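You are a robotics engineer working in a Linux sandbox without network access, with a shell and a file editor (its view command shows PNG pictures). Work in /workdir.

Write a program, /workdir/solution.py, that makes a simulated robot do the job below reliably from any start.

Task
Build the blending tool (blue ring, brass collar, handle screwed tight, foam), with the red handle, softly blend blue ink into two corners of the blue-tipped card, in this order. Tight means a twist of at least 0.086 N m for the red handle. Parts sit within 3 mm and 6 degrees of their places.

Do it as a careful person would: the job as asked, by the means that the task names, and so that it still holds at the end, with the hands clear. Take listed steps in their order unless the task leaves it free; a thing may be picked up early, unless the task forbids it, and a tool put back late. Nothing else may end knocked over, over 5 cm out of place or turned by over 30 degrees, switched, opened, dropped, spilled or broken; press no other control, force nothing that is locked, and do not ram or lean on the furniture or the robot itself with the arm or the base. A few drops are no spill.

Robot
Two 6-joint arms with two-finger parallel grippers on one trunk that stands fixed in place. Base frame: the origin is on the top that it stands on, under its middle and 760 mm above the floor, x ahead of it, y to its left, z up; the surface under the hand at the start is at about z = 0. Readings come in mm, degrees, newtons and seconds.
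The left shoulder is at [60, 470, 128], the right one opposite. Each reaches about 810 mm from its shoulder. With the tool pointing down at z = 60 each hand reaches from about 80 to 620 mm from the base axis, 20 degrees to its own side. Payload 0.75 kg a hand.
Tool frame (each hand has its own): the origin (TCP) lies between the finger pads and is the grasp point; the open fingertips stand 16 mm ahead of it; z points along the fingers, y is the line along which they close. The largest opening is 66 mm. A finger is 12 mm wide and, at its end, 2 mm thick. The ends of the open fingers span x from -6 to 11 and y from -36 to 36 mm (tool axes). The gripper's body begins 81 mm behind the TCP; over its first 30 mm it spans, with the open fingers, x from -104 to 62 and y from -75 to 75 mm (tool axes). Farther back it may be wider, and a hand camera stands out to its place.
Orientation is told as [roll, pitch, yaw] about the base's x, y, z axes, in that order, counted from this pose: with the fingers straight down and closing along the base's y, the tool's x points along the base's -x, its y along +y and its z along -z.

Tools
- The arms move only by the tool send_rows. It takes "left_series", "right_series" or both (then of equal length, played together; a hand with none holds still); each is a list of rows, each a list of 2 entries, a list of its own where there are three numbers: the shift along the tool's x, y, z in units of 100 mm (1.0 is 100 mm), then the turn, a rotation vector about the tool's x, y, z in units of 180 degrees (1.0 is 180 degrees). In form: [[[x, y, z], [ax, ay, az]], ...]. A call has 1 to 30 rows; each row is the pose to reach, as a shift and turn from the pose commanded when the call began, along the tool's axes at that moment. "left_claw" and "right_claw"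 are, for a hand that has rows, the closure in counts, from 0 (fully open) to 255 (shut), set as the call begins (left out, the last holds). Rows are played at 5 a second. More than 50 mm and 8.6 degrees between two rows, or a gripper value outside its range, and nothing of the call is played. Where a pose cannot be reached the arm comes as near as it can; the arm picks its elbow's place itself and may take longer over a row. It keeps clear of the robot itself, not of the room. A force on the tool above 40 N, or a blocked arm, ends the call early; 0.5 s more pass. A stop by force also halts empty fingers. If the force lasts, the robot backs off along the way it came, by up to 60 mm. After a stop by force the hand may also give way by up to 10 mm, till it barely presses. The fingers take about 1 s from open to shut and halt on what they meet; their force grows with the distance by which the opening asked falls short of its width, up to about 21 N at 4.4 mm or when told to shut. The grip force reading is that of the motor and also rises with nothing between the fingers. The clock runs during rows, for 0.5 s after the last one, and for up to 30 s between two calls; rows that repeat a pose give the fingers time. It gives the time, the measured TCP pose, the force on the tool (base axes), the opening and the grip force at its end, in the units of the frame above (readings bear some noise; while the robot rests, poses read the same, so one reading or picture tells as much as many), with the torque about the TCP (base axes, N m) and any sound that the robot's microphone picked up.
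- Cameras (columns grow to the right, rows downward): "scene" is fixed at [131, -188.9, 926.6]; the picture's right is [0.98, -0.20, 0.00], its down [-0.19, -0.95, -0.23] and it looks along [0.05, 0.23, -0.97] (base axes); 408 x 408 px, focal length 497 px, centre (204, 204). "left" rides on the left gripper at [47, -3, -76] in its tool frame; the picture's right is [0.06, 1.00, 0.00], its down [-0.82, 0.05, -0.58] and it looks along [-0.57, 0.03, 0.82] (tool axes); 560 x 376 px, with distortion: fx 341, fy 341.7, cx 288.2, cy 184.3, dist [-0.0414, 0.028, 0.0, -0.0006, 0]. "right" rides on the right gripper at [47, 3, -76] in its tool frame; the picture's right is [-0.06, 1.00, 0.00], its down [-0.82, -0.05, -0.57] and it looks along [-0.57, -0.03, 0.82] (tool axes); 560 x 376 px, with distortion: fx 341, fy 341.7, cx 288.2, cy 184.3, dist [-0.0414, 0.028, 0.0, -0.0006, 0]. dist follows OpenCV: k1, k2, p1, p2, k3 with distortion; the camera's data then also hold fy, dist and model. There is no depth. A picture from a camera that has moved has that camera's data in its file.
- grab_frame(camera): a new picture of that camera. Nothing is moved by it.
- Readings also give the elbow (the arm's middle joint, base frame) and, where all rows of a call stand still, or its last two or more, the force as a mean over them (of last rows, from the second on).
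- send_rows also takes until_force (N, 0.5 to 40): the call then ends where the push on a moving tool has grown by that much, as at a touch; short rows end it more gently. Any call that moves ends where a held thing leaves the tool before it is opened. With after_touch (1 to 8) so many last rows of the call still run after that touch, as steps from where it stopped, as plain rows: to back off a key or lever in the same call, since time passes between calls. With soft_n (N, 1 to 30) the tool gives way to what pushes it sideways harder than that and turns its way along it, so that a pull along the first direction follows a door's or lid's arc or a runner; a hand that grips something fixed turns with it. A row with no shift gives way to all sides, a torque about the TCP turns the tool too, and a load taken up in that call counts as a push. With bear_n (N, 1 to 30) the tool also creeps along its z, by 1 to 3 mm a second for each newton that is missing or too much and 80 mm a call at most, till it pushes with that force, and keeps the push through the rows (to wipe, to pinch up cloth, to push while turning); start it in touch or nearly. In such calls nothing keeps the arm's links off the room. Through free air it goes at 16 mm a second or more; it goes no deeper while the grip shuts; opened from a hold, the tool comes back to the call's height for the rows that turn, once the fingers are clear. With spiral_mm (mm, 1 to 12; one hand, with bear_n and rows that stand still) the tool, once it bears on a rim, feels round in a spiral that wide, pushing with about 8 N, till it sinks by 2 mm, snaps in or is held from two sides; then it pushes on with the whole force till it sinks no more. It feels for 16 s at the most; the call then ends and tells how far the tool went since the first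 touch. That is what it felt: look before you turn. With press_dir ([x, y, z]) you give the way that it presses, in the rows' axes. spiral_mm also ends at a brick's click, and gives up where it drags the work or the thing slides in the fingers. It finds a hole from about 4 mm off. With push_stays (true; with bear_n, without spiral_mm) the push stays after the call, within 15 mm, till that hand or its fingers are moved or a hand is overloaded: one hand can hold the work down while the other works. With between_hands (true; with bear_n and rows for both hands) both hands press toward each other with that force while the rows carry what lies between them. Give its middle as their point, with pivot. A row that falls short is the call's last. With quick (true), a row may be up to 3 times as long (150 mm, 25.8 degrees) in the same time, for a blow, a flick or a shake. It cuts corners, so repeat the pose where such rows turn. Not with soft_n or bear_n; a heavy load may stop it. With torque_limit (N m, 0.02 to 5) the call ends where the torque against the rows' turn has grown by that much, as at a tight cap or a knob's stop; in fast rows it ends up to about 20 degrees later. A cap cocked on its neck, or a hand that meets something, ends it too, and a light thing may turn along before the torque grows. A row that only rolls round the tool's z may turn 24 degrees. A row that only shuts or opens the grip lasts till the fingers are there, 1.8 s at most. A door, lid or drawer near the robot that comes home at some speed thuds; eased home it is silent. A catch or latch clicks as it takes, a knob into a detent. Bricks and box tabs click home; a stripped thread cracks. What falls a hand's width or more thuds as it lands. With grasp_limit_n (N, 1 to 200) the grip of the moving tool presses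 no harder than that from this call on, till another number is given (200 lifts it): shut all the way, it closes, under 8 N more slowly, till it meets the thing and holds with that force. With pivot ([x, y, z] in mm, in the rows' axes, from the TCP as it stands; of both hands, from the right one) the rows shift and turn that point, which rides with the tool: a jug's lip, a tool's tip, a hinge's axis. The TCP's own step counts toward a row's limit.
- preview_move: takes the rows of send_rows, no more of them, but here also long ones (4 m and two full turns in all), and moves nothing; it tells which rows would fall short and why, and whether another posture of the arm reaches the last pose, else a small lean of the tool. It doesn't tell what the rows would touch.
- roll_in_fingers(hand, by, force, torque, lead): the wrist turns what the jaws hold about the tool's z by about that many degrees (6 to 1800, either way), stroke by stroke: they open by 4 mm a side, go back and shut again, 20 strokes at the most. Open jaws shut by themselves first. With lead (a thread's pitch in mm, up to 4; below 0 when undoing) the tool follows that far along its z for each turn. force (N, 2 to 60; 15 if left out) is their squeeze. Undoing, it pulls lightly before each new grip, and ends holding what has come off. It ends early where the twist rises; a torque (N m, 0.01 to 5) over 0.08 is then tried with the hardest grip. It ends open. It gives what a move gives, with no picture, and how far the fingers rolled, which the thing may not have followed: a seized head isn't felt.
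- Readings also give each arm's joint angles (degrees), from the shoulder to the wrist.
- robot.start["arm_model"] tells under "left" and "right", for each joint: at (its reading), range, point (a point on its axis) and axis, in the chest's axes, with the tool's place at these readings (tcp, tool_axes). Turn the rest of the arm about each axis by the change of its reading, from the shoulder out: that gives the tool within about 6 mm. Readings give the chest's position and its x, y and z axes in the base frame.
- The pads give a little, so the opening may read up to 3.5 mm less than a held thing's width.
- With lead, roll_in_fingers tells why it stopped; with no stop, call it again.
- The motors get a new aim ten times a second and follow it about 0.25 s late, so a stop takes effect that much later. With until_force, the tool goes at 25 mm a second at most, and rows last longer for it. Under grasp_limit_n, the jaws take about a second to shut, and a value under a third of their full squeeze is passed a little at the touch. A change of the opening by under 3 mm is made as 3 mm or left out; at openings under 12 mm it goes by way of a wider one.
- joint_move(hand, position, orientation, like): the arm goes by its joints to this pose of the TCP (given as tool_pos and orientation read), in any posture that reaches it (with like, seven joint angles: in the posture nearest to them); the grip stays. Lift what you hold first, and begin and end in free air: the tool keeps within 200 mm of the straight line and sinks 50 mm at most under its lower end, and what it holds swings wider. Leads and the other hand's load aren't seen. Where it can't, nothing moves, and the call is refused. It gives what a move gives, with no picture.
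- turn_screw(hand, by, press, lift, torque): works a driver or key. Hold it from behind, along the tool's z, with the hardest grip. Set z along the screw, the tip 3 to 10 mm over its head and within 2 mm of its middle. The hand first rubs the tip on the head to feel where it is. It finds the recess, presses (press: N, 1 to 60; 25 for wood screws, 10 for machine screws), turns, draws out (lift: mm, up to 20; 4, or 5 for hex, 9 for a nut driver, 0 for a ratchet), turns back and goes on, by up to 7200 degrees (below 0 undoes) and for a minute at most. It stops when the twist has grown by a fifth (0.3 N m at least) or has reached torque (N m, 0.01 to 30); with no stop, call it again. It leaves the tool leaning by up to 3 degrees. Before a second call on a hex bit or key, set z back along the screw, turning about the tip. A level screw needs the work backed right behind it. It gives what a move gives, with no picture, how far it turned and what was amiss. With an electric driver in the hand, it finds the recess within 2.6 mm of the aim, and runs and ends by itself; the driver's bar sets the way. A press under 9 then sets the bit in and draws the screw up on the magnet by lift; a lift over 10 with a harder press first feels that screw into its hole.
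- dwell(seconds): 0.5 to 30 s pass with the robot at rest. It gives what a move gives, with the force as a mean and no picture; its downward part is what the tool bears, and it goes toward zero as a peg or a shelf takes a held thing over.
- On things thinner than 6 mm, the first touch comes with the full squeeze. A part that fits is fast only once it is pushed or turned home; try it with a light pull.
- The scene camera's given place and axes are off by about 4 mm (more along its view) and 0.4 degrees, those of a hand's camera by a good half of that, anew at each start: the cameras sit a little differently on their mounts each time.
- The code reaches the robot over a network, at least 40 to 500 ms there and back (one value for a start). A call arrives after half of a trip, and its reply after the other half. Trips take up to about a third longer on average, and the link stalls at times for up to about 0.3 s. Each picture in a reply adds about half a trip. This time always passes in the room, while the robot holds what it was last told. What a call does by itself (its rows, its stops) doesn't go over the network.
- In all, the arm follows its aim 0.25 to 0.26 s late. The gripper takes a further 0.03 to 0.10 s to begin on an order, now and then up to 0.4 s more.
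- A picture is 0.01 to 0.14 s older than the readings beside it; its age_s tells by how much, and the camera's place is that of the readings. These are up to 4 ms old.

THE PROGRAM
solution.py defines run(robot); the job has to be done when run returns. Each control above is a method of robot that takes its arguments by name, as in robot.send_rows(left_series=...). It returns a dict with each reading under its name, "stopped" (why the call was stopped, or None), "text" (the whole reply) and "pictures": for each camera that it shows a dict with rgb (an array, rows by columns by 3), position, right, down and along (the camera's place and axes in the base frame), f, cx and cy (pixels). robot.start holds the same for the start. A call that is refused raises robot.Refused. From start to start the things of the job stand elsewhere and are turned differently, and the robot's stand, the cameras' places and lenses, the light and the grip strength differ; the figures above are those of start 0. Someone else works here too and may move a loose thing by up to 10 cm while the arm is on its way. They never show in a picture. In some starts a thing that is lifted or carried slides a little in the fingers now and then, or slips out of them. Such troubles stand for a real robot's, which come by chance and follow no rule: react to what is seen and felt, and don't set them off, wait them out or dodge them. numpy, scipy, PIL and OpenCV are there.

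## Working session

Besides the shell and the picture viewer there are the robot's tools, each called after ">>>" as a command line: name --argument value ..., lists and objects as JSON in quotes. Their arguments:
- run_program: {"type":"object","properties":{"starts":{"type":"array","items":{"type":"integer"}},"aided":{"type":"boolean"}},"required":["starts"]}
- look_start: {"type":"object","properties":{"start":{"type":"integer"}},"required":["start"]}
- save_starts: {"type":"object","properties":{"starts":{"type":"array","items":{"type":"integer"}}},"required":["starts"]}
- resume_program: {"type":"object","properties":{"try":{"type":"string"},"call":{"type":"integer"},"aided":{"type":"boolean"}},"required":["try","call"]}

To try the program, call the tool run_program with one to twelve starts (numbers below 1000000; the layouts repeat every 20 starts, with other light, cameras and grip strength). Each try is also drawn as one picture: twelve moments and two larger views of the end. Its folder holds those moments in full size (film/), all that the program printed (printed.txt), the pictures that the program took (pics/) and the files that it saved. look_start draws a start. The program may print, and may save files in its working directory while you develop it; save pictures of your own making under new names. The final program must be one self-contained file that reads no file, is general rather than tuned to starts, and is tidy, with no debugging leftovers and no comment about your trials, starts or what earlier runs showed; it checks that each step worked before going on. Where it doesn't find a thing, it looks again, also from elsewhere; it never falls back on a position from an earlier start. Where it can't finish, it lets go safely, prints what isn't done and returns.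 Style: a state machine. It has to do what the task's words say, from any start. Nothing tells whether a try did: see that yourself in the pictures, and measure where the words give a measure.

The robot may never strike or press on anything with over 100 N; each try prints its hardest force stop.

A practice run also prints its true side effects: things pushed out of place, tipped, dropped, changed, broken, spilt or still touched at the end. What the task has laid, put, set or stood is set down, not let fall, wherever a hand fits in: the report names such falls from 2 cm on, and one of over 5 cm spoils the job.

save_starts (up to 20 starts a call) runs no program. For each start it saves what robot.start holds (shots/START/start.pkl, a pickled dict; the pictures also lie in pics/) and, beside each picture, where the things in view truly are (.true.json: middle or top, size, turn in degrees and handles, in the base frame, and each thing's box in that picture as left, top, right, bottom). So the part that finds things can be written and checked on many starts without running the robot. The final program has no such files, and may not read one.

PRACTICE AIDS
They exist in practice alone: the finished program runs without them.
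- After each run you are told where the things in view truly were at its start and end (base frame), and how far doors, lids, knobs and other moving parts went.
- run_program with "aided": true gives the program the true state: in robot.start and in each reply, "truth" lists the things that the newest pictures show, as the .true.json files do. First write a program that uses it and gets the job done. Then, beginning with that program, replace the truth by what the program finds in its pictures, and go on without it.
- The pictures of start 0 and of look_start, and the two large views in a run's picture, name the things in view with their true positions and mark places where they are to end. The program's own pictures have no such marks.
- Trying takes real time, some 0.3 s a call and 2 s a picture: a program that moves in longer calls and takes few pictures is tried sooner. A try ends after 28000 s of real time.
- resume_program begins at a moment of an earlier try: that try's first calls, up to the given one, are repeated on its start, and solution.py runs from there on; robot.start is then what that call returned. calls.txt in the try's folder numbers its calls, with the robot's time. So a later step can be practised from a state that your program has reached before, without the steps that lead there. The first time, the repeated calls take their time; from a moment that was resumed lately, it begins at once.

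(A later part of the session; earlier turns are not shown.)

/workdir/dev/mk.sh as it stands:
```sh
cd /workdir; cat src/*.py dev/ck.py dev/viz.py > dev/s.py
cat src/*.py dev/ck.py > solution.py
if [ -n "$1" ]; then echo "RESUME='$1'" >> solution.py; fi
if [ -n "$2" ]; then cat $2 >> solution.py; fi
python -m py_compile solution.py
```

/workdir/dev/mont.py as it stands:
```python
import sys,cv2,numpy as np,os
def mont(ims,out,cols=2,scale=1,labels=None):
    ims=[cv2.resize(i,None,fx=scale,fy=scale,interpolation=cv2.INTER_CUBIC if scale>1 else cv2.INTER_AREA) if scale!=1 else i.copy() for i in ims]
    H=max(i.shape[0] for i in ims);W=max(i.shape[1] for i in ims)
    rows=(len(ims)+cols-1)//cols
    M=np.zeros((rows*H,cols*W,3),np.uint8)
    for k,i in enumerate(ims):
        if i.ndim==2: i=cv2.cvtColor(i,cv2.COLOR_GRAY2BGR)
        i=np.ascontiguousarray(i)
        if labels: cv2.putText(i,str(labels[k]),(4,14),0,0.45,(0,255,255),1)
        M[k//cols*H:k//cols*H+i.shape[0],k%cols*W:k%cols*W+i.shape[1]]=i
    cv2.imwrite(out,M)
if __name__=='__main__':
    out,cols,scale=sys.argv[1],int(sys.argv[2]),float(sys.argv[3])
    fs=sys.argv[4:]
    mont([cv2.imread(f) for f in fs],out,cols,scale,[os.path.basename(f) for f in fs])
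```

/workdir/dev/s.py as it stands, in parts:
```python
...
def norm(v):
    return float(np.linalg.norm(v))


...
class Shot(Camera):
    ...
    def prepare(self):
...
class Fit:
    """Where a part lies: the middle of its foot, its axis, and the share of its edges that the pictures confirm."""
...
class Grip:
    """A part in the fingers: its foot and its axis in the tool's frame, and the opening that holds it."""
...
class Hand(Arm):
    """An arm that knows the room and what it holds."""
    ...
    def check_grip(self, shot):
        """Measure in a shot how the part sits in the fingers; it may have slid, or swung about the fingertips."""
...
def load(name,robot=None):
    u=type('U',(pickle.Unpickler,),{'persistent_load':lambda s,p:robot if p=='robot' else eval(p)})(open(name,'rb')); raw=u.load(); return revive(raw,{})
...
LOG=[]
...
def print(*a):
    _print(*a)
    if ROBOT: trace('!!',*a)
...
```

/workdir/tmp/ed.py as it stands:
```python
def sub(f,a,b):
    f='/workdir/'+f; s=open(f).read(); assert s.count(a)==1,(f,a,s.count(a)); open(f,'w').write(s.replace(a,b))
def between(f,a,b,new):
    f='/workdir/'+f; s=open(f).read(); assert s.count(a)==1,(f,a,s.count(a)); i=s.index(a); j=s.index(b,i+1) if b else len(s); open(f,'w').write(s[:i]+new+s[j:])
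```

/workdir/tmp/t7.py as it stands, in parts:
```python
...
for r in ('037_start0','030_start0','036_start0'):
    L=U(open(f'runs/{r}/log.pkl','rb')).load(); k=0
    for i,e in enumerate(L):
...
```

View /workdir/tmp/v.png

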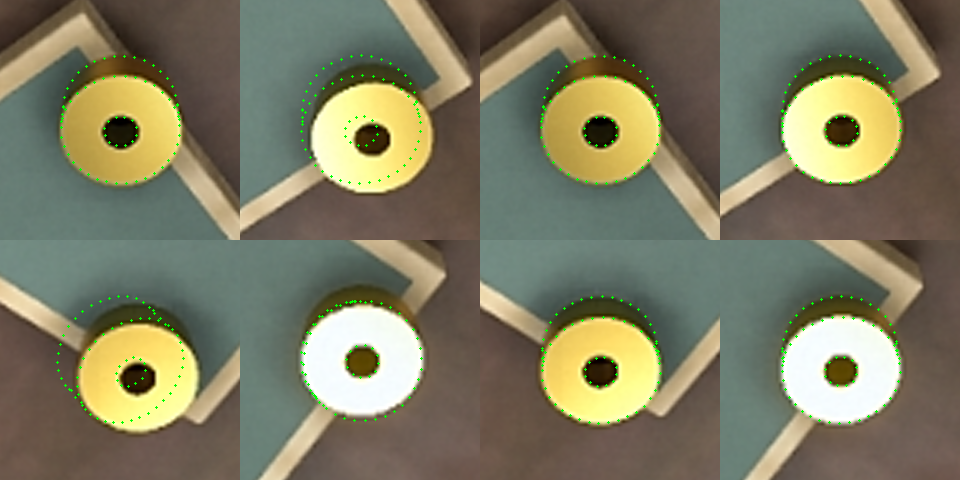

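```bash
cd /workdir && python - <<'EOF'
import sys; sys.path.insert(0,'tmp')
from ed import *
F='src/40_fit.py'
between(F,'''        points, runs, outs = [], [], []
        for height, radius in self.rims''','''        points, runs, outs = np.concatenate''','''        points, runs, outs = [], [], []

        def circle(count):
            phi = (np.arange(count) + 0.5) * 2 * math.pi / count
            return np.outer(np.cos(phi), e1) + np.outer(np.sin(phi), e2)

        for height, radius in self.rims:
            radial = circle(36 if radius > 5 else 12)
            points.append(height * axis + radius * radial)
            runs.append(np.cross(axis, radial))
            outs.append(radial + (axis if height else -axis))
        below = None
        for (h0, r0), (h1, r1) in zip(self.outline[:-1], self.outline[1:]):
            length = math.hypot(h1 - h0, r1 - r0) + 1e-9
            n_radial, n_axial = (h1 - h0) / length, (r0 - r1) / length
            if below and n_axial > below[1] and (h0, r0) not in self.rims:
                radial = circle(24)
                corner = h0 * axis + r0 * radial
                facing = [((view - corner) * (a * radial + b * axis)).sum(1) > 0 for a, b in (below, (n_radial, n_axial))]
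                edge = facing[0] != facing[1]
                points.append(corner[edge])
                runs.append(np.cross(axis, radial[edge]))
                outs.append(radial[edge])
            below = n_radial, n_axial
            count = max(1, round(length / 2.5)) if n_radial > 0.1 else 0
            for t in (np.arange(count) + 0.5) / max(count, 1):
                h, r = h0 + t * (h1 - h0), r0 + t * (r1 - r0)
                cos = (r * n_radial - n_axial * (view @ axis - h)) / (n_radial * reach)
                if abs(cos) < 0.98:
                    radial = cos * e1 + np.outer([1, -1], math.sqrt(1 - cos * cos) * e2)
                    normal = n_radial * radial + n_axial * axis
                    points.append(h * axis + r * radial)
                    runs.append(np.cross(normal, (view - points[-1]) / norm(view)))
                    outs.append(normal)
''')
EOF
sh dev/mk.sh; cat > tmp/t9.py <<'EOF'
import sys,time; sys.path.insert(0,'dev')
from s import *
import re
class H: pass
for r in sys.argv[1:]:
    L=load(f'runs/{r}/log.pkl'); last=None; n=0
    for k,(line,(s,part,fit)) in enumerate(L):
        if not line.startswith('grip'): continue
        v=np.array(re.findall(r'-?\d+\.\d*',line)[:6],float)
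        if abs(v[3]-.36)<.05 and v[5]<0 or (abs(v[3]-.38)<.03) or (last==part and n>1):
            continue
        n=n+1 if last==part else 0; last=part
        s.prepare(); h=H(); h.width=s.width; p,R=s.tool; h.grip=Grip(part,Fit(p+R@v[:3],R@v[3:]),s.tool,s.width); t=time.time(); LOG.clear()
        Hand.check_grip(h,s); print(k,re.sub(r'[ ,()]+',' ',LOG[-1][5:]),'%.1fs'%(time.time()-t))
EOF
python tmp/t9.py 042_start20 043_start40 043_start42 | head -50
```

```text
7 blue ring [ 3.61 0. 17.47] [ 0. -0. -1.] [ 2.06 -1.01 16.78] [ 0. 0. -1.] 0.8 [ 2. -1.01 16.8 ] [ 0.02 0. -1. ] 0.8 23.80 0.3s
12 brass collar [ 2.96 0. 14.13] [-0. -0. -1.] [ 2.76 -0.92 17.16] [-0. 0. -1.] 0.72 [ 2.66 -1.09 17.43] [-0. 0.02 -1. ] 0.73 17.20 0.3s
17 red handle [39.62 0. 30.2 ] [-0.88 -0. -0.47] [38.83 -0.84 30.79] [-0.88 -0. -0.47] 0.64 [39.43 -0.44 27.91] [-0.93 -0.02 -0.36] 0.76 17.20 0.7s
20 red handle [ 2.43 0. 19.64] [ 0. -0.01 -1. ] [ 1.14 -0.83 19.66] [ 0. -0.01 -1. ] 0.46 [ 0.54 -1.01 20.07] [ 0.31 -0.01 -0.95] 0.79 16.20 0.6s
22 red handle [ 1.14 -0.9 19.66] [ 0. -0.01 -1. ] [ 0.74 -0.71 19.66] [ 0. -0.01 -1. ] 0.34 [ 0.45 -0.9 19.23] [ 0.32 0.02 -0.95] 0.83 16.20 0.6s
28 tool [ 0.4 0. 54.81] [-0. -0. -1.] [-0.02 -0.88 54.84] [ 0. 0. -1.] 0.76 [-0.39 -1.12 53.82] [ 0.02 0.01 -1. ] 0.75 16.50 1.0s
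33 tool [ 0.31 0. 53.14] [ 0. -0. -1.] [ 0.34 -0.89 53.18] [ 0. -0. -1.] 0.71 [-0.29 -0.89 52.33] [ 0.03 0. -1. ] 0.82 16.50 1.0s
34 tool [ 0.25 -0.86 53.17] [-0. -0. -1.] [ 0.33 -0.86 53.18] [ 0. -0. -1.] 0.71 [-0.21 -0.93 52.77] [ 0.02 0. -1. ] 0.81 16.50 0.9s
3 blue ring [ 3.4 0. 18.27] [-0. -0. -1.] [ 2.85 1.06 18.1 ] [ 0. 0. -1.] 0.79 [ 2.43 1.07 17.28] [ 0.31 0.02 -0.95] 0.8 22.90 0.3s
8 brass collar [ 2.84 0. 14.09] [-0. 0.01 -1. ] [ 1.3 1.1 14.53] [ 0. 0.01 -1. ] 0.81 [ 1. 1.18 14.9 ] [ 0.03 -0.01 -1. ] 0.85 17.40 0.3s
13 red handle [41.13 0. 26.86] [-0.92 0. -0.39] [40.84 0.56 27.68] [-0.92 0. -0.39] 0.7 [40.79 0.01 27.24] [-0.93 0.03 -0.36] 0.83 17.10 0.7s
16 red handle [ 1.12 -0. 18.07] [-0. -0. -1.] [ 0.81 0.91 18.06] [ 0. -0. -1.] 0.26 [-1.76 0.48 23.24] [ 0.31 0.04 -0.95] 0.62 16.30 0.6s
3 blue ring [ 2.54 -0. 17.17] [ 0. -0.01 -1. ] [ 2.89 0.24 16.59] [ 0. -0.01 -1. ] 0.86 [ 2.71 0.16 16.91] [ 0.01 0. -1. ] 0.87 23.70 0.3s
13 brass collar [ 3.12 0. 16.47] [-0. -0. -1.] [ 3.18 0.25 16.11] [-0. 0. -1.] 0.83 [ 3.1 0.15 16.28] [-0. 0.01 -1. ] 0.84 17.20 0.3s
15 brass collar [ 3.19 0.26 16.11] [ 0. -0. -1.] [ 3.14 0.2 16.16] [ 0. 0. -1.] 0.85 [ 3.13 0.12 16.18] [-0. 0.02 -1. ] 0.85 17.20 0.3s
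20 red handle [41.97 0. 27. ] [-0.91 -0. -0.42] [40.49 0.23 27.25] [-0.91 -0. -0.42] 0.73 [41.21 0.31 28.57] [-0.91 -0.01 -0.41] 0.78 17.00 0.6s
23 red handle [ 1.12 -0. 18.84] [-0. -0. -1.] [ 2.25 0.24 18.85] [ 0. 0. -1.] 0.23 [ 0.57 -0.04 22.03] [ 0.34 0.04 -0.94] 0.81 16.10 0.6s
53 red handle [ 2.34 0.14 31.25] [ 0.18 -0.01 -0.98] [ 2.36 0.17 31.25] [ 0.18 -0.01 -0.98] 0.54 [ 0.3 -0.12 37.57] [ 0.28 0.03 -0.96] 0.78 13.30 0.6s
62 tool [ 0.85 -0. 54.18] [ 0. -0. -1.] [-0.68 0.15 54.14] [-0. -0. -1.] 0.75 [-0.81 0.46 52.57] [ 0.02 -0.01 -1. ] 0.77 16.10 1.0s
64 tool [-0.72 0.2 54.16] [ 0. 0. -1.] [-0.79 0.09 54.11] [-0. -0. -1.] 0.72 [-15.7 -1.07 53.77] [ 0.38 0.03 -0.92] 0.79 16.10 1.0s
68 tool [ 1.04 -0. 53.76] [ 0. 0. -1.] [ 0.85 0.19 53.77] [ 0. -0. -1.] 0.72 [ 0.25 0.46 53.98] [ 0.02 -0.01 -1. ] 0.82 16.10 1.0s
72 tool with the foam [ 0.33 -0. 56.7 ] [-0. 0.01 -1. ] [-2.31 -0.47 56.71] [ 0. 0.01 -1. ] 0.44 [-16.59 -0.86 59.66] [ 0.34 0.02 -0.94] 0.6 17.20 1.1s
257 tool with the foam [ 0.81 0. 58.97] [ 0.01 -0. -1. ] [ 0.15 -0.74 58.95] [ 0.01 0. -1. ] 0.81 [ 0.27 -0.87 59.43] [ 0. 0.01 -1. ] 0.8 16.10 1.1s
260 tool with the foam [ 0.51 0. 59.55] [ 0. 0. -1.] [-0.23 -0.1 59.55] [-0. -0. -1.] 0.73 [ 0.06 0.35 61.94] [-0.03 -0.01 -1. ] 0.81 16.60 1.1s
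```

```bash
cd /workdir && ls && wc -l src/*.py dev/*.py && cat dev/mk.sh
```

```text
__pycache__
dev
pics
runs
shots
solution.py
src
start0
tmp
   132 src/10_geom.py
   216 src/20_arm.py
    25 src/25_body.py
   221 src/30_calib.py
   238 src/40_fit.py
    97 src/45_parts.py
   164 src/50_room.py
   312 src/60_hand.py
    47 src/70_grasp.py
    22 src/75_patch.py
   583 src/80_job.py
    30 dev/base.py
    25 dev/c1.py
    23 dev/cam.py
    82 dev/ck.py
     9 dev/data.py
    16 dev/e1.py
    12 dev/e10.py
    13 dev/e11.py
    23 dev/e12.py
    29 dev/e13.py
    17 dev/e14.py
    22 dev/e15.py
    32 dev/e16.py
    40 dev/e17.py
    26 dev/e18.py
    38 dev/e19.py
    44 dev/e2.py
    32 dev/e20.py
    41 dev/e21.py
    39 dev/e22.py
    45 dev/e23.py
    46 dev/e24.py
    49 dev/e25.py
    41 dev/e26.py
    45 dev/e3.py
    32 dev/e4.py
    25 dev/e5.py
    20 dev/e6.py
    15 dev/e7.py
    14 dev/e8.py
    17 dev/e9.py
    82 dev/ebase.py
    18 dev/fake.py
   163 dev/k.py
    30 dev/kin.py
    16 dev/mont.py
    19 dev/rec.py
    80 dev/reg.py
  2167 dev/s.py
    16 dev/v.py
    28 dev/viz.py
    22 dev/x1.py
  5640 total
cd /workdir; cat src/*.py dev/ck.py dev/viz.py > dev/s.py
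cat src/*.py dev/ck.py > solution.py
if [ -n "$1" ]; then echo "RESUME='$1'" >> solution.py; fi
if [ -n "$2" ]; then cat $2 >> solution.py; fi
python -m py_compile solution.py
```

```bash
cd /workdir && cat src/10_geom.py src/20_arm.py src/25_body.py
```

```text
import collections
import enum
import functools
import math

import cv2
import numpy as np
from scipy.spatial.transform import Rotation

UP = np.array([0.0, 0.0, 1.0])
TOOL_DOWN = np.diag([-1.0, 1.0, -1.0])


class Trouble(Exception):
    """A step did not work; the state machine decides what comes next."""


# ---------------------------------------------------------------- geometry

def unit(v):
    v = np.asarray(v, float)
    return v / np.linalg.norm(v)


def norm(v):
    return float(np.linalg.norm(v))


def turn(w):
    """Rotation matrix of a rotation vector (radians)."""
    return cv2.Rodrigues(np.asarray(w, float))[0]


def turn_of(R):
    """Rotation vector (radians) of a rotation matrix."""
    return Rotation.from_matrix(R).as_rotvec()


def nearest_rotation(M):
    u, _, v = np.linalg.svd(np.asarray(M, float))
    return u @ v


def heading(deg):
    return np.array([math.cos(math.radians(deg)), math.sin(math.radians(deg)), 0.0])


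def bearing(v):
    return math.degrees(math.atan2(v[1], v[0]))


def angle_between(a, b):
    return math.degrees(math.acos(np.clip(unit(a) @ unit(b), -1, 1)))


def turn_onto(a, b, share=1.0):
    """The shortest turn that brings the direction a onto b, or a share of it."""
    return turn(unit(np.cross(a, b) + 1e-12) * math.radians(angle_between(a, b)) * share)


def at_height(p, z):
    return np.array([p[0], p[1], z], float)


def gap_of(sideways, upward):
    """The signed distance from a box, given the distances beyond two of its faces."""
    return np.hypot(np.maximum(sideways, 0), np.maximum(upward, 0)) + np.minimum(np.maximum(sideways, upward), 0)


def tool_pose(yaw, lean=0.0):
    """Fingers down, camera looking toward `yaw`; a positive lean lowers the camera's side."""
    return turn(UP * math.radians(yaw)) @ turn([0, -math.radians(lean), 0]) @ TOOL_DOWN


def read_rotation(angles):
    return Rotation.from_euler("xyz", angles, degrees=True).as_matrix() @ TOOL_DOWN


def picture_axes(picture):
    return nearest_rotation(np.array([picture["right"], picture["down"], picture["along"]]).T)


def blur(image, sigma):
    return cv2.GaussianBlur(image, (0, 0), sigma)


class Camera:
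    """A picture together with the place and the axes (right, down, along) it was taken from."""

    def __init__(self, picture, p, R):
        self.picture, self.rgb, self.p, self.R = picture, picture["rgb"], p, R
        f = picture["f"]
        self.K = np.array([[f, 0, picture["cx"]], [0, picture.get("fy", f), picture["cy"]], [0, 0, 1.0]])
        self.dist = np.array(picture.get("dist", np.zeros(5)), float)

    def project(self, points):
        X = (np.asarray(points, float) - self.p) @ self.R
        depth = np.maximum(X[..., 2], 1e-3)
        x, y = np.clip(X[..., 0] / depth, -2, 2), np.clip(X[..., 1] / depth, -2, 2)
        r = x * x + y * y
        k1, k2, p1, p2, k3 = self.dist
        gain = 1 + r * (k1 + r * (k2 + r * k3))
        u = x * gain + 2 * p1 * x * y + p2 * (r + 2 * x * x)
        v = y * gain + p1 * (r + 2 * y * y) + 2 * p2 * x * y
        return np.stack([self.K[0, 0] * u + self.K[0, 2], self.K[1, 1] * v + self.K[1, 2]], -1)

    def ray(self, uv):
        uv = np.asarray(uv, float)
        flat = cv2.undistortPoints(uv.reshape(-1, 1, 2), self.K, self.dist).reshape(-1, 2)
        return (np.c_[flat, np.ones(len(flat))] @ self.R.T).reshape(uv.shape[:-1] + (3,))

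    def hit(self, uv, z):
        """Where the rays through these pixels meet the level z."""
        d = self.ray(uv)
        return self.p + d * ((z - self.p[2]) / np.minimum(d[..., 2], -1e-3))[..., None]

    def inside(self, uv, margin=0):
        h, w = self.rgb.shape[:2]
        u, v = uv[..., 0], uv[..., 1]
        return (u >= margin) & (u <= w - 1 - margin) & (v >= margin) & (v <= h - 1 - margin)

    def scale(self, point):
        """Pixels to the millimetre at that point."""
        return self.K[0, 0] / max((point - self.p) @ self.R[:, 2], 1.0)


def sample(image, uv):
    uv = np.asarray(uv, np.float32)
    grid = uv.reshape(-1, uv.shape[-2], 2)
    out = cv2.remap(image, grid[..., 0], grid[..., 1], cv2.INTER_LINEAR, borderMode=cv2.BORDER_REPLICATE)
    return out.reshape(uv.shape[:-1] + image.shape[2:])


# ---------------------------------------------------------------- the arms

class Chain:
    """The nominal kinematics of one arm."""
    JOINTS = [0, 1, 3, 4, 5, 6]

    def __init__(self, start, hand):
        model, chest = start["arm_model"][hand], np.array(start["chest position"])
        self.home = np.radians(model["at"])[self.JOINTS]
        self.limits = np.radians(model["range"])[self.JOINTS]
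        self.points = np.array(model["point"])[self.JOINTS] + chest
        self.axes = np.array([unit(model["axis"][j]) for j in self.JOINTS])
        self.tcp = np.array(model["tcp"]) + chest
        self.tool = nearest_rotation(np.array(model["tool_axes"]).T)

    def links(self, q):
        R, t, points, axes = np.eye(3), np.zeros(3), [], []
        for point, axis, angle in zip(self.points, self.axes, q - self.home):
            points.append(R @ point + t)
            axes.append(R @ axis)
            step = turn(axis * angle)
            t, R = t + R @ (point - step @ point), R @ step
        return R @ self.tcp + t, R @ self.tool, np.array(points), np.array(axes)

    def forward(self, q):
        return self.links(q)[:2]

    def jacobian(self, q):
        p, _, points, axes = self.links(q)
        return np.vstack([np.cross(axes, p - points).T, axes.T])

    def inverse(self, p, R, q):
        """Joint angles for a pose, searched from q; None if it is not reached."""
        q = np.array(q, float)
        for _ in range(40):
            now, axes_now, points, axes = self.links(q)
            error = np.r_[p - now, 200 * turn_of(R @ axes_now.T)]
            if np.abs(error).max() < 0.005:
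                return q
            J = np.vstack([np.cross(axes, now - points).T, 200 * axes.T])
            step = np.linalg.solve(J.T @ J + np.eye(6), J.T @ error)
            q += step * min(1.0, 0.3 / np.abs(step).max())
        return None


class Arm:
    """One arm, moved in true coordinates.

    `error` holds what the calibration found: the shift and turn of the arm's foot, the zero
    of each joint, and the shift and turn of the camera on its mount. Friction lets a joint
    trail its aim, so the aim is set ahead by the lag that the joint showed in that direction.
    """
    PLAY = np.radians([0.15, 0.8, 0.35, 0.18, 0.2, 0.2])
    ERROR_SPREAD = np.r_[10, 10, 3, np.radians([0.5, 0.5, 0.5, 1, 1, 1.5, 3, 3, 4]),
                         2, 2, 2, np.radians([0.3, 0.3, 0.3])]

    def __init__(self, robot, hand):
        self.robot, self.hand = robot, hand
        self.side = 1 if hand == "left" else -1
        self.chain = Chain(robot.start, hand)
        self.shoulder = self.chain.points[1]
        self.error = np.zeros(18)
        self.q = self.chain.home.copy()
        self.read(robot.start)
        self.aim = self.q.copy()
        self.lag = np.array([-self.PLAY, self.PLAY])
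        picture = robot.start["pictures"][hand]
        p, R = self.chain.forward(self.q)
        self.mount = R.T @ (picture["position"] - p), R.T @ picture_axes(picture)

    def read(self, reply):
        self.reply = reply
        rough = np.radians(reply[self.hand + "_joint angles"])[Chain.JOINTS]
        q = self.chain.inverse(np.array(reply[self.hand + "_tool_pos"]),
                               read_rotation(reply[self.hand + "_orientation"]), rough)
        self.q = rough if q is None or np.abs(q - rough).max() > 0.01 else q
        self.width = reply[self.hand + "_width"]

    def snap(self):
        """A picture of the hand's camera; its place also tells where the joints have come to rest."""
        picture = self.robot.grab_frame(camera=self.hand)["pictures"][self.hand]
        R = picture_axes(picture) @ self.mount[1].T
        q = self.chain.inverse(picture["position"] - R @ self.mount[0], R, self.q)
        self.q = self.q if q is None else q
        return picture

    def pose(self, q=None, error=None):
        """The true place and axes of the tool."""
        error = self.error if error is None else error
        p, R = self.chain.forward((self.q if q is None else q) + error[6:12])
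        foot, lean = self.chain.points[0], turn(error[3:6])
        return lean @ (p - foot) + foot + error[:3], lean @ R

    def camera_pose(self, q, error=None):
        error = self.error if error is None else error
        p, R = self.pose(q, error)
        return p + R @ (self.mount[0] + error[12:15]), R @ turn(error[15:]) @ self.mount[1]

    def solve(self, p, R, near):
        """Joint readings at which the tool truly has that pose, or None."""
        foot, lean = self.chain.points[0], turn(self.error[3:6])
        q = self.chain.inverse(lean.T @ (p - foot - self.error[:3]) + foot, lean.T @ R, near + self.error[6:12])
        return None if q is None else q - self.error[6:12]

    def leeway(self, q):
        """Degrees from the nearest joint limit; a stretched elbow counts as one."""
        limits = self.chain.limits
        return math.degrees(min((q - limits[:, 0]).min(), (limits[:, 1] - q).min(), q[2] - math.radians(14)))

    def posture(self, p, R):
        """The joint readings for a pose with the elbow up and the wrist unflipped, or None."""
        away = at_height(p - 200 * R[:, 2] - self.shoulder, 0)
        swing = math.radians(bearing(away)) * self.chain.axes[0][2]
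        q = np.array([swing, 0.0, math.radians(90), 0.0, math.radians(90), 0.0])
        _, upright, _, axes = self.chain.links(q)
        tipped = turn(np.cross(upright[:, 2], R[:, 2])) @ upright
        q[5] = turn_of(R @ tipped.T) @ axes[5]
        q = self.solve(p, R, q)
        if q is None:
            return None
        q[5] = (q[5] + math.pi) % (2 * math.pi) - math.pi
        return q if self.leeway(q) > 3 and q[4] > math.radians(8) else None

    def line(self, p, R, step=30.0, degrees=7.0, start=None):
        """Joint waypoints along a straight line to a pose; the wrist rolls the way its range allows."""
        q = self.q if start is None else start
        p0, R0 = self.pose(q)
        goal = self.posture(p, R)
        if goal is None:
            raise Trouble(f"the {self.hand} hand cannot reach {np.round(p)}")
        roll = goal[5] - q[5]
        unrolled = self.pose(goal - np.eye(6)[5] * roll)[1]
        w = turn_of(unrolled @ R0.T)
        spin = turn_of(unrolled.T @ self.pose(goal - np.eye(6)[5] * roll + np.eye(6)[5] * 0.1)[1]) * 10 * roll
        total = max(norm(w + R0 @ spin), norm(w + R @ spin))
        n = max(1, math.ceil(max(norm(p - p0) / step, math.degrees(total) / degrees)))
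        path = []
        for k in range(1, n + 1):
            q = self.solve(p0 + (p - p0) * k / n, turn(w * k / n) @ R0 @ turn(spin * k / n), q)
            if q is None or self.leeway(q) < 1.5:
                raise Trouble(f"the {self.hand} hand has no way to {np.round(p)}")
            path.append(q)
        return path

    def send(self, aims, rest=3, **options):
        """Play joint aims as rows, splitting steps that are too long for one row."""
        fine, last = [], self.aim
        for aim in aims:
            (p0, R0), (p1, R1) = self.chain.forward(last), self.chain.forward(aim)
            swing = max(norm(turn_of(R0.T @ R1)), abs(aim[5] - last[5]) - np.abs(aim - last)[:5].sum())
            n = math.ceil(max(norm(p1 - p0) / 46, math.degrees(swing) / 8.2, 1))
            fine += [last + (aim - last) * k / n for k in range(1, n + 1)]
            last = aim
        fine += [last] * rest
        for first in range(0, len(fine), 20):
            p0, R0 = self.chain.forward(self.aim)
            poses = [self.chain.forward(aim) for aim in fine[first:first + 20]]
            rows = [[(R0.T @ (p - p0) / 100).tolist(), (turn_of(R0.T @ R) / math.pi).tolist()] for p, R in poses]
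            self.read(self.robot.send_rows(**{self.hand + "_series": rows}, **options))
            self.aim = fine[first:first + 20][-1].copy()
            if self.reply["stopped"]:
                self.aim = self.q.copy()
                raise Trouble(f"the {self.hand} hand was stopped: {self.reply['stopped']}")

    def follow(self, path, free=True, rest=3):
        """Run along joint waypoints, leading each joint by its lag."""
        aims, last, lead, way = [], self.q, self.aim - self.q, np.zeros(6)
        for q in path:
            step = q - last
            way = np.where(np.abs(step) > 3e-4, np.sign(step), way)
            lead = np.where(way > 0, self.lag[1], np.where(way < 0, self.lag[0], lead))
            aims.append(q + lead)
            last = q
        before = self.q
        self.send(aims, rest)
        if free:
            self.learn_lag(way, self.q - before)

    def learn_lag(self, way, moved):
        seen = self.aim - self.q
        for j in np.nonzero((way != 0) & (np.abs(moved) > 0.002))[0]:
            k = int(way[j] > 0)
            change = np.clip(seen[j] - self.lag[k, j], -0.01, 0.01)
            self.lag[k, j] += 0.4 * change
            self.lag[1 - k, j] += 0.1 * change

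    def move(self, p, R, step=30.0, degrees=7.0):
        self.follow(self.line(np.asarray(p, float), R, step, degrees))

    def miss(self, p, R, point=np.zeros(3)):
        """By how much a point of the tool misses its goal: sideways, in height, and in degrees."""
        now, axes = self.pose()
        d = now + axes @ point - p - R @ point
        return norm(d[:2]), d[2], math.degrees(norm(turn_of(axes @ R.T)))

    def settle(self, p, R, side=0.5, height=1.0, point=np.zeros(3), tries=10):
        """Nudge the joints till the tool's point is within these millimetres of its goal."""
        goal = self.solve(np.asarray(p, float), R, self.q)
        for _ in range(tries):
            lateral, vertical, degrees = self.miss(p, R, point)
            if goal is None or (lateral <= side and abs(vertical) <= height and degrees < 1.0):
                break
            want = goal - self.q
            lever = np.maximum(np.linalg.norm(self.chain.jacobian(self.q)[:3], axis=0), 30)
            act = np.abs(want) * lever > 0.4 * side
            lead = self.aim - self.q
            middle, half = self.lag.mean(0), 0.4 * (self.lag[1] - self.lag[0])
            lead = np.where(want > 0, np.maximum(lead, middle + half), np.minimum(lead, middle - half))
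            self.send([np.where(act, goal + lead, self.aim)])
        lateral, vertical, _ = self.miss(p, R, point)
        return lateral <= side and abs(vertical) <= height

    def claw(self, counts, rest=4, **options):
        self.send([self.aim], rest, **{self.hand + "_claw": int(counts)}, **options)



# ---------------------------------------------------------------- the room that a hand takes up

def hand_boxes(width):
    """The hand as boxes in its tool frame: lowest and highest x, y, z of each."""
    w = width / 2
    boxes = [((-38, -77, -112), (28, 77, -75)), ((28, -22, -112), (64, 22, -70)),
             ((-120, -30, -145), (-38, 30, -92)), ((-38, -38, -215), (38, 38, -112))]
    for z0, z1, x0, x1, thick in ((8, 16, -5, 10, 4), (-8, 8, -12, 13, 11), (-24, -8, -19, 17, 20),
                                  (-40, -24, -26, 20, 28), (-75, -40, -36, 26, 40)):
        boxes += [((x0, w, z0), (x1, w + thick, z1)), ((x0, -w - thick, z0), (x1, -w, z1))]
    return np.array(boxes, float)


@functools.lru_cache(None)
def hand_points(width):
    """Points all over the boxes of the hand, closer together at the fingertips."""
    points = []
    for low, high in hand_boxes(width):
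        pitch = 4.0 if high[2] > 10 else 14.0
        ticks = [np.linspace(a, b, 1 + math.ceil((b - a) / pitch)) for a, b in zip(low, high)]
        grid = np.stack(np.meshgrid(*ticks), -1).reshape(-1, 3)
        points.append(grid[((grid == low) | (grid == high)).any(1)])
    return np.concatenate(points)
```

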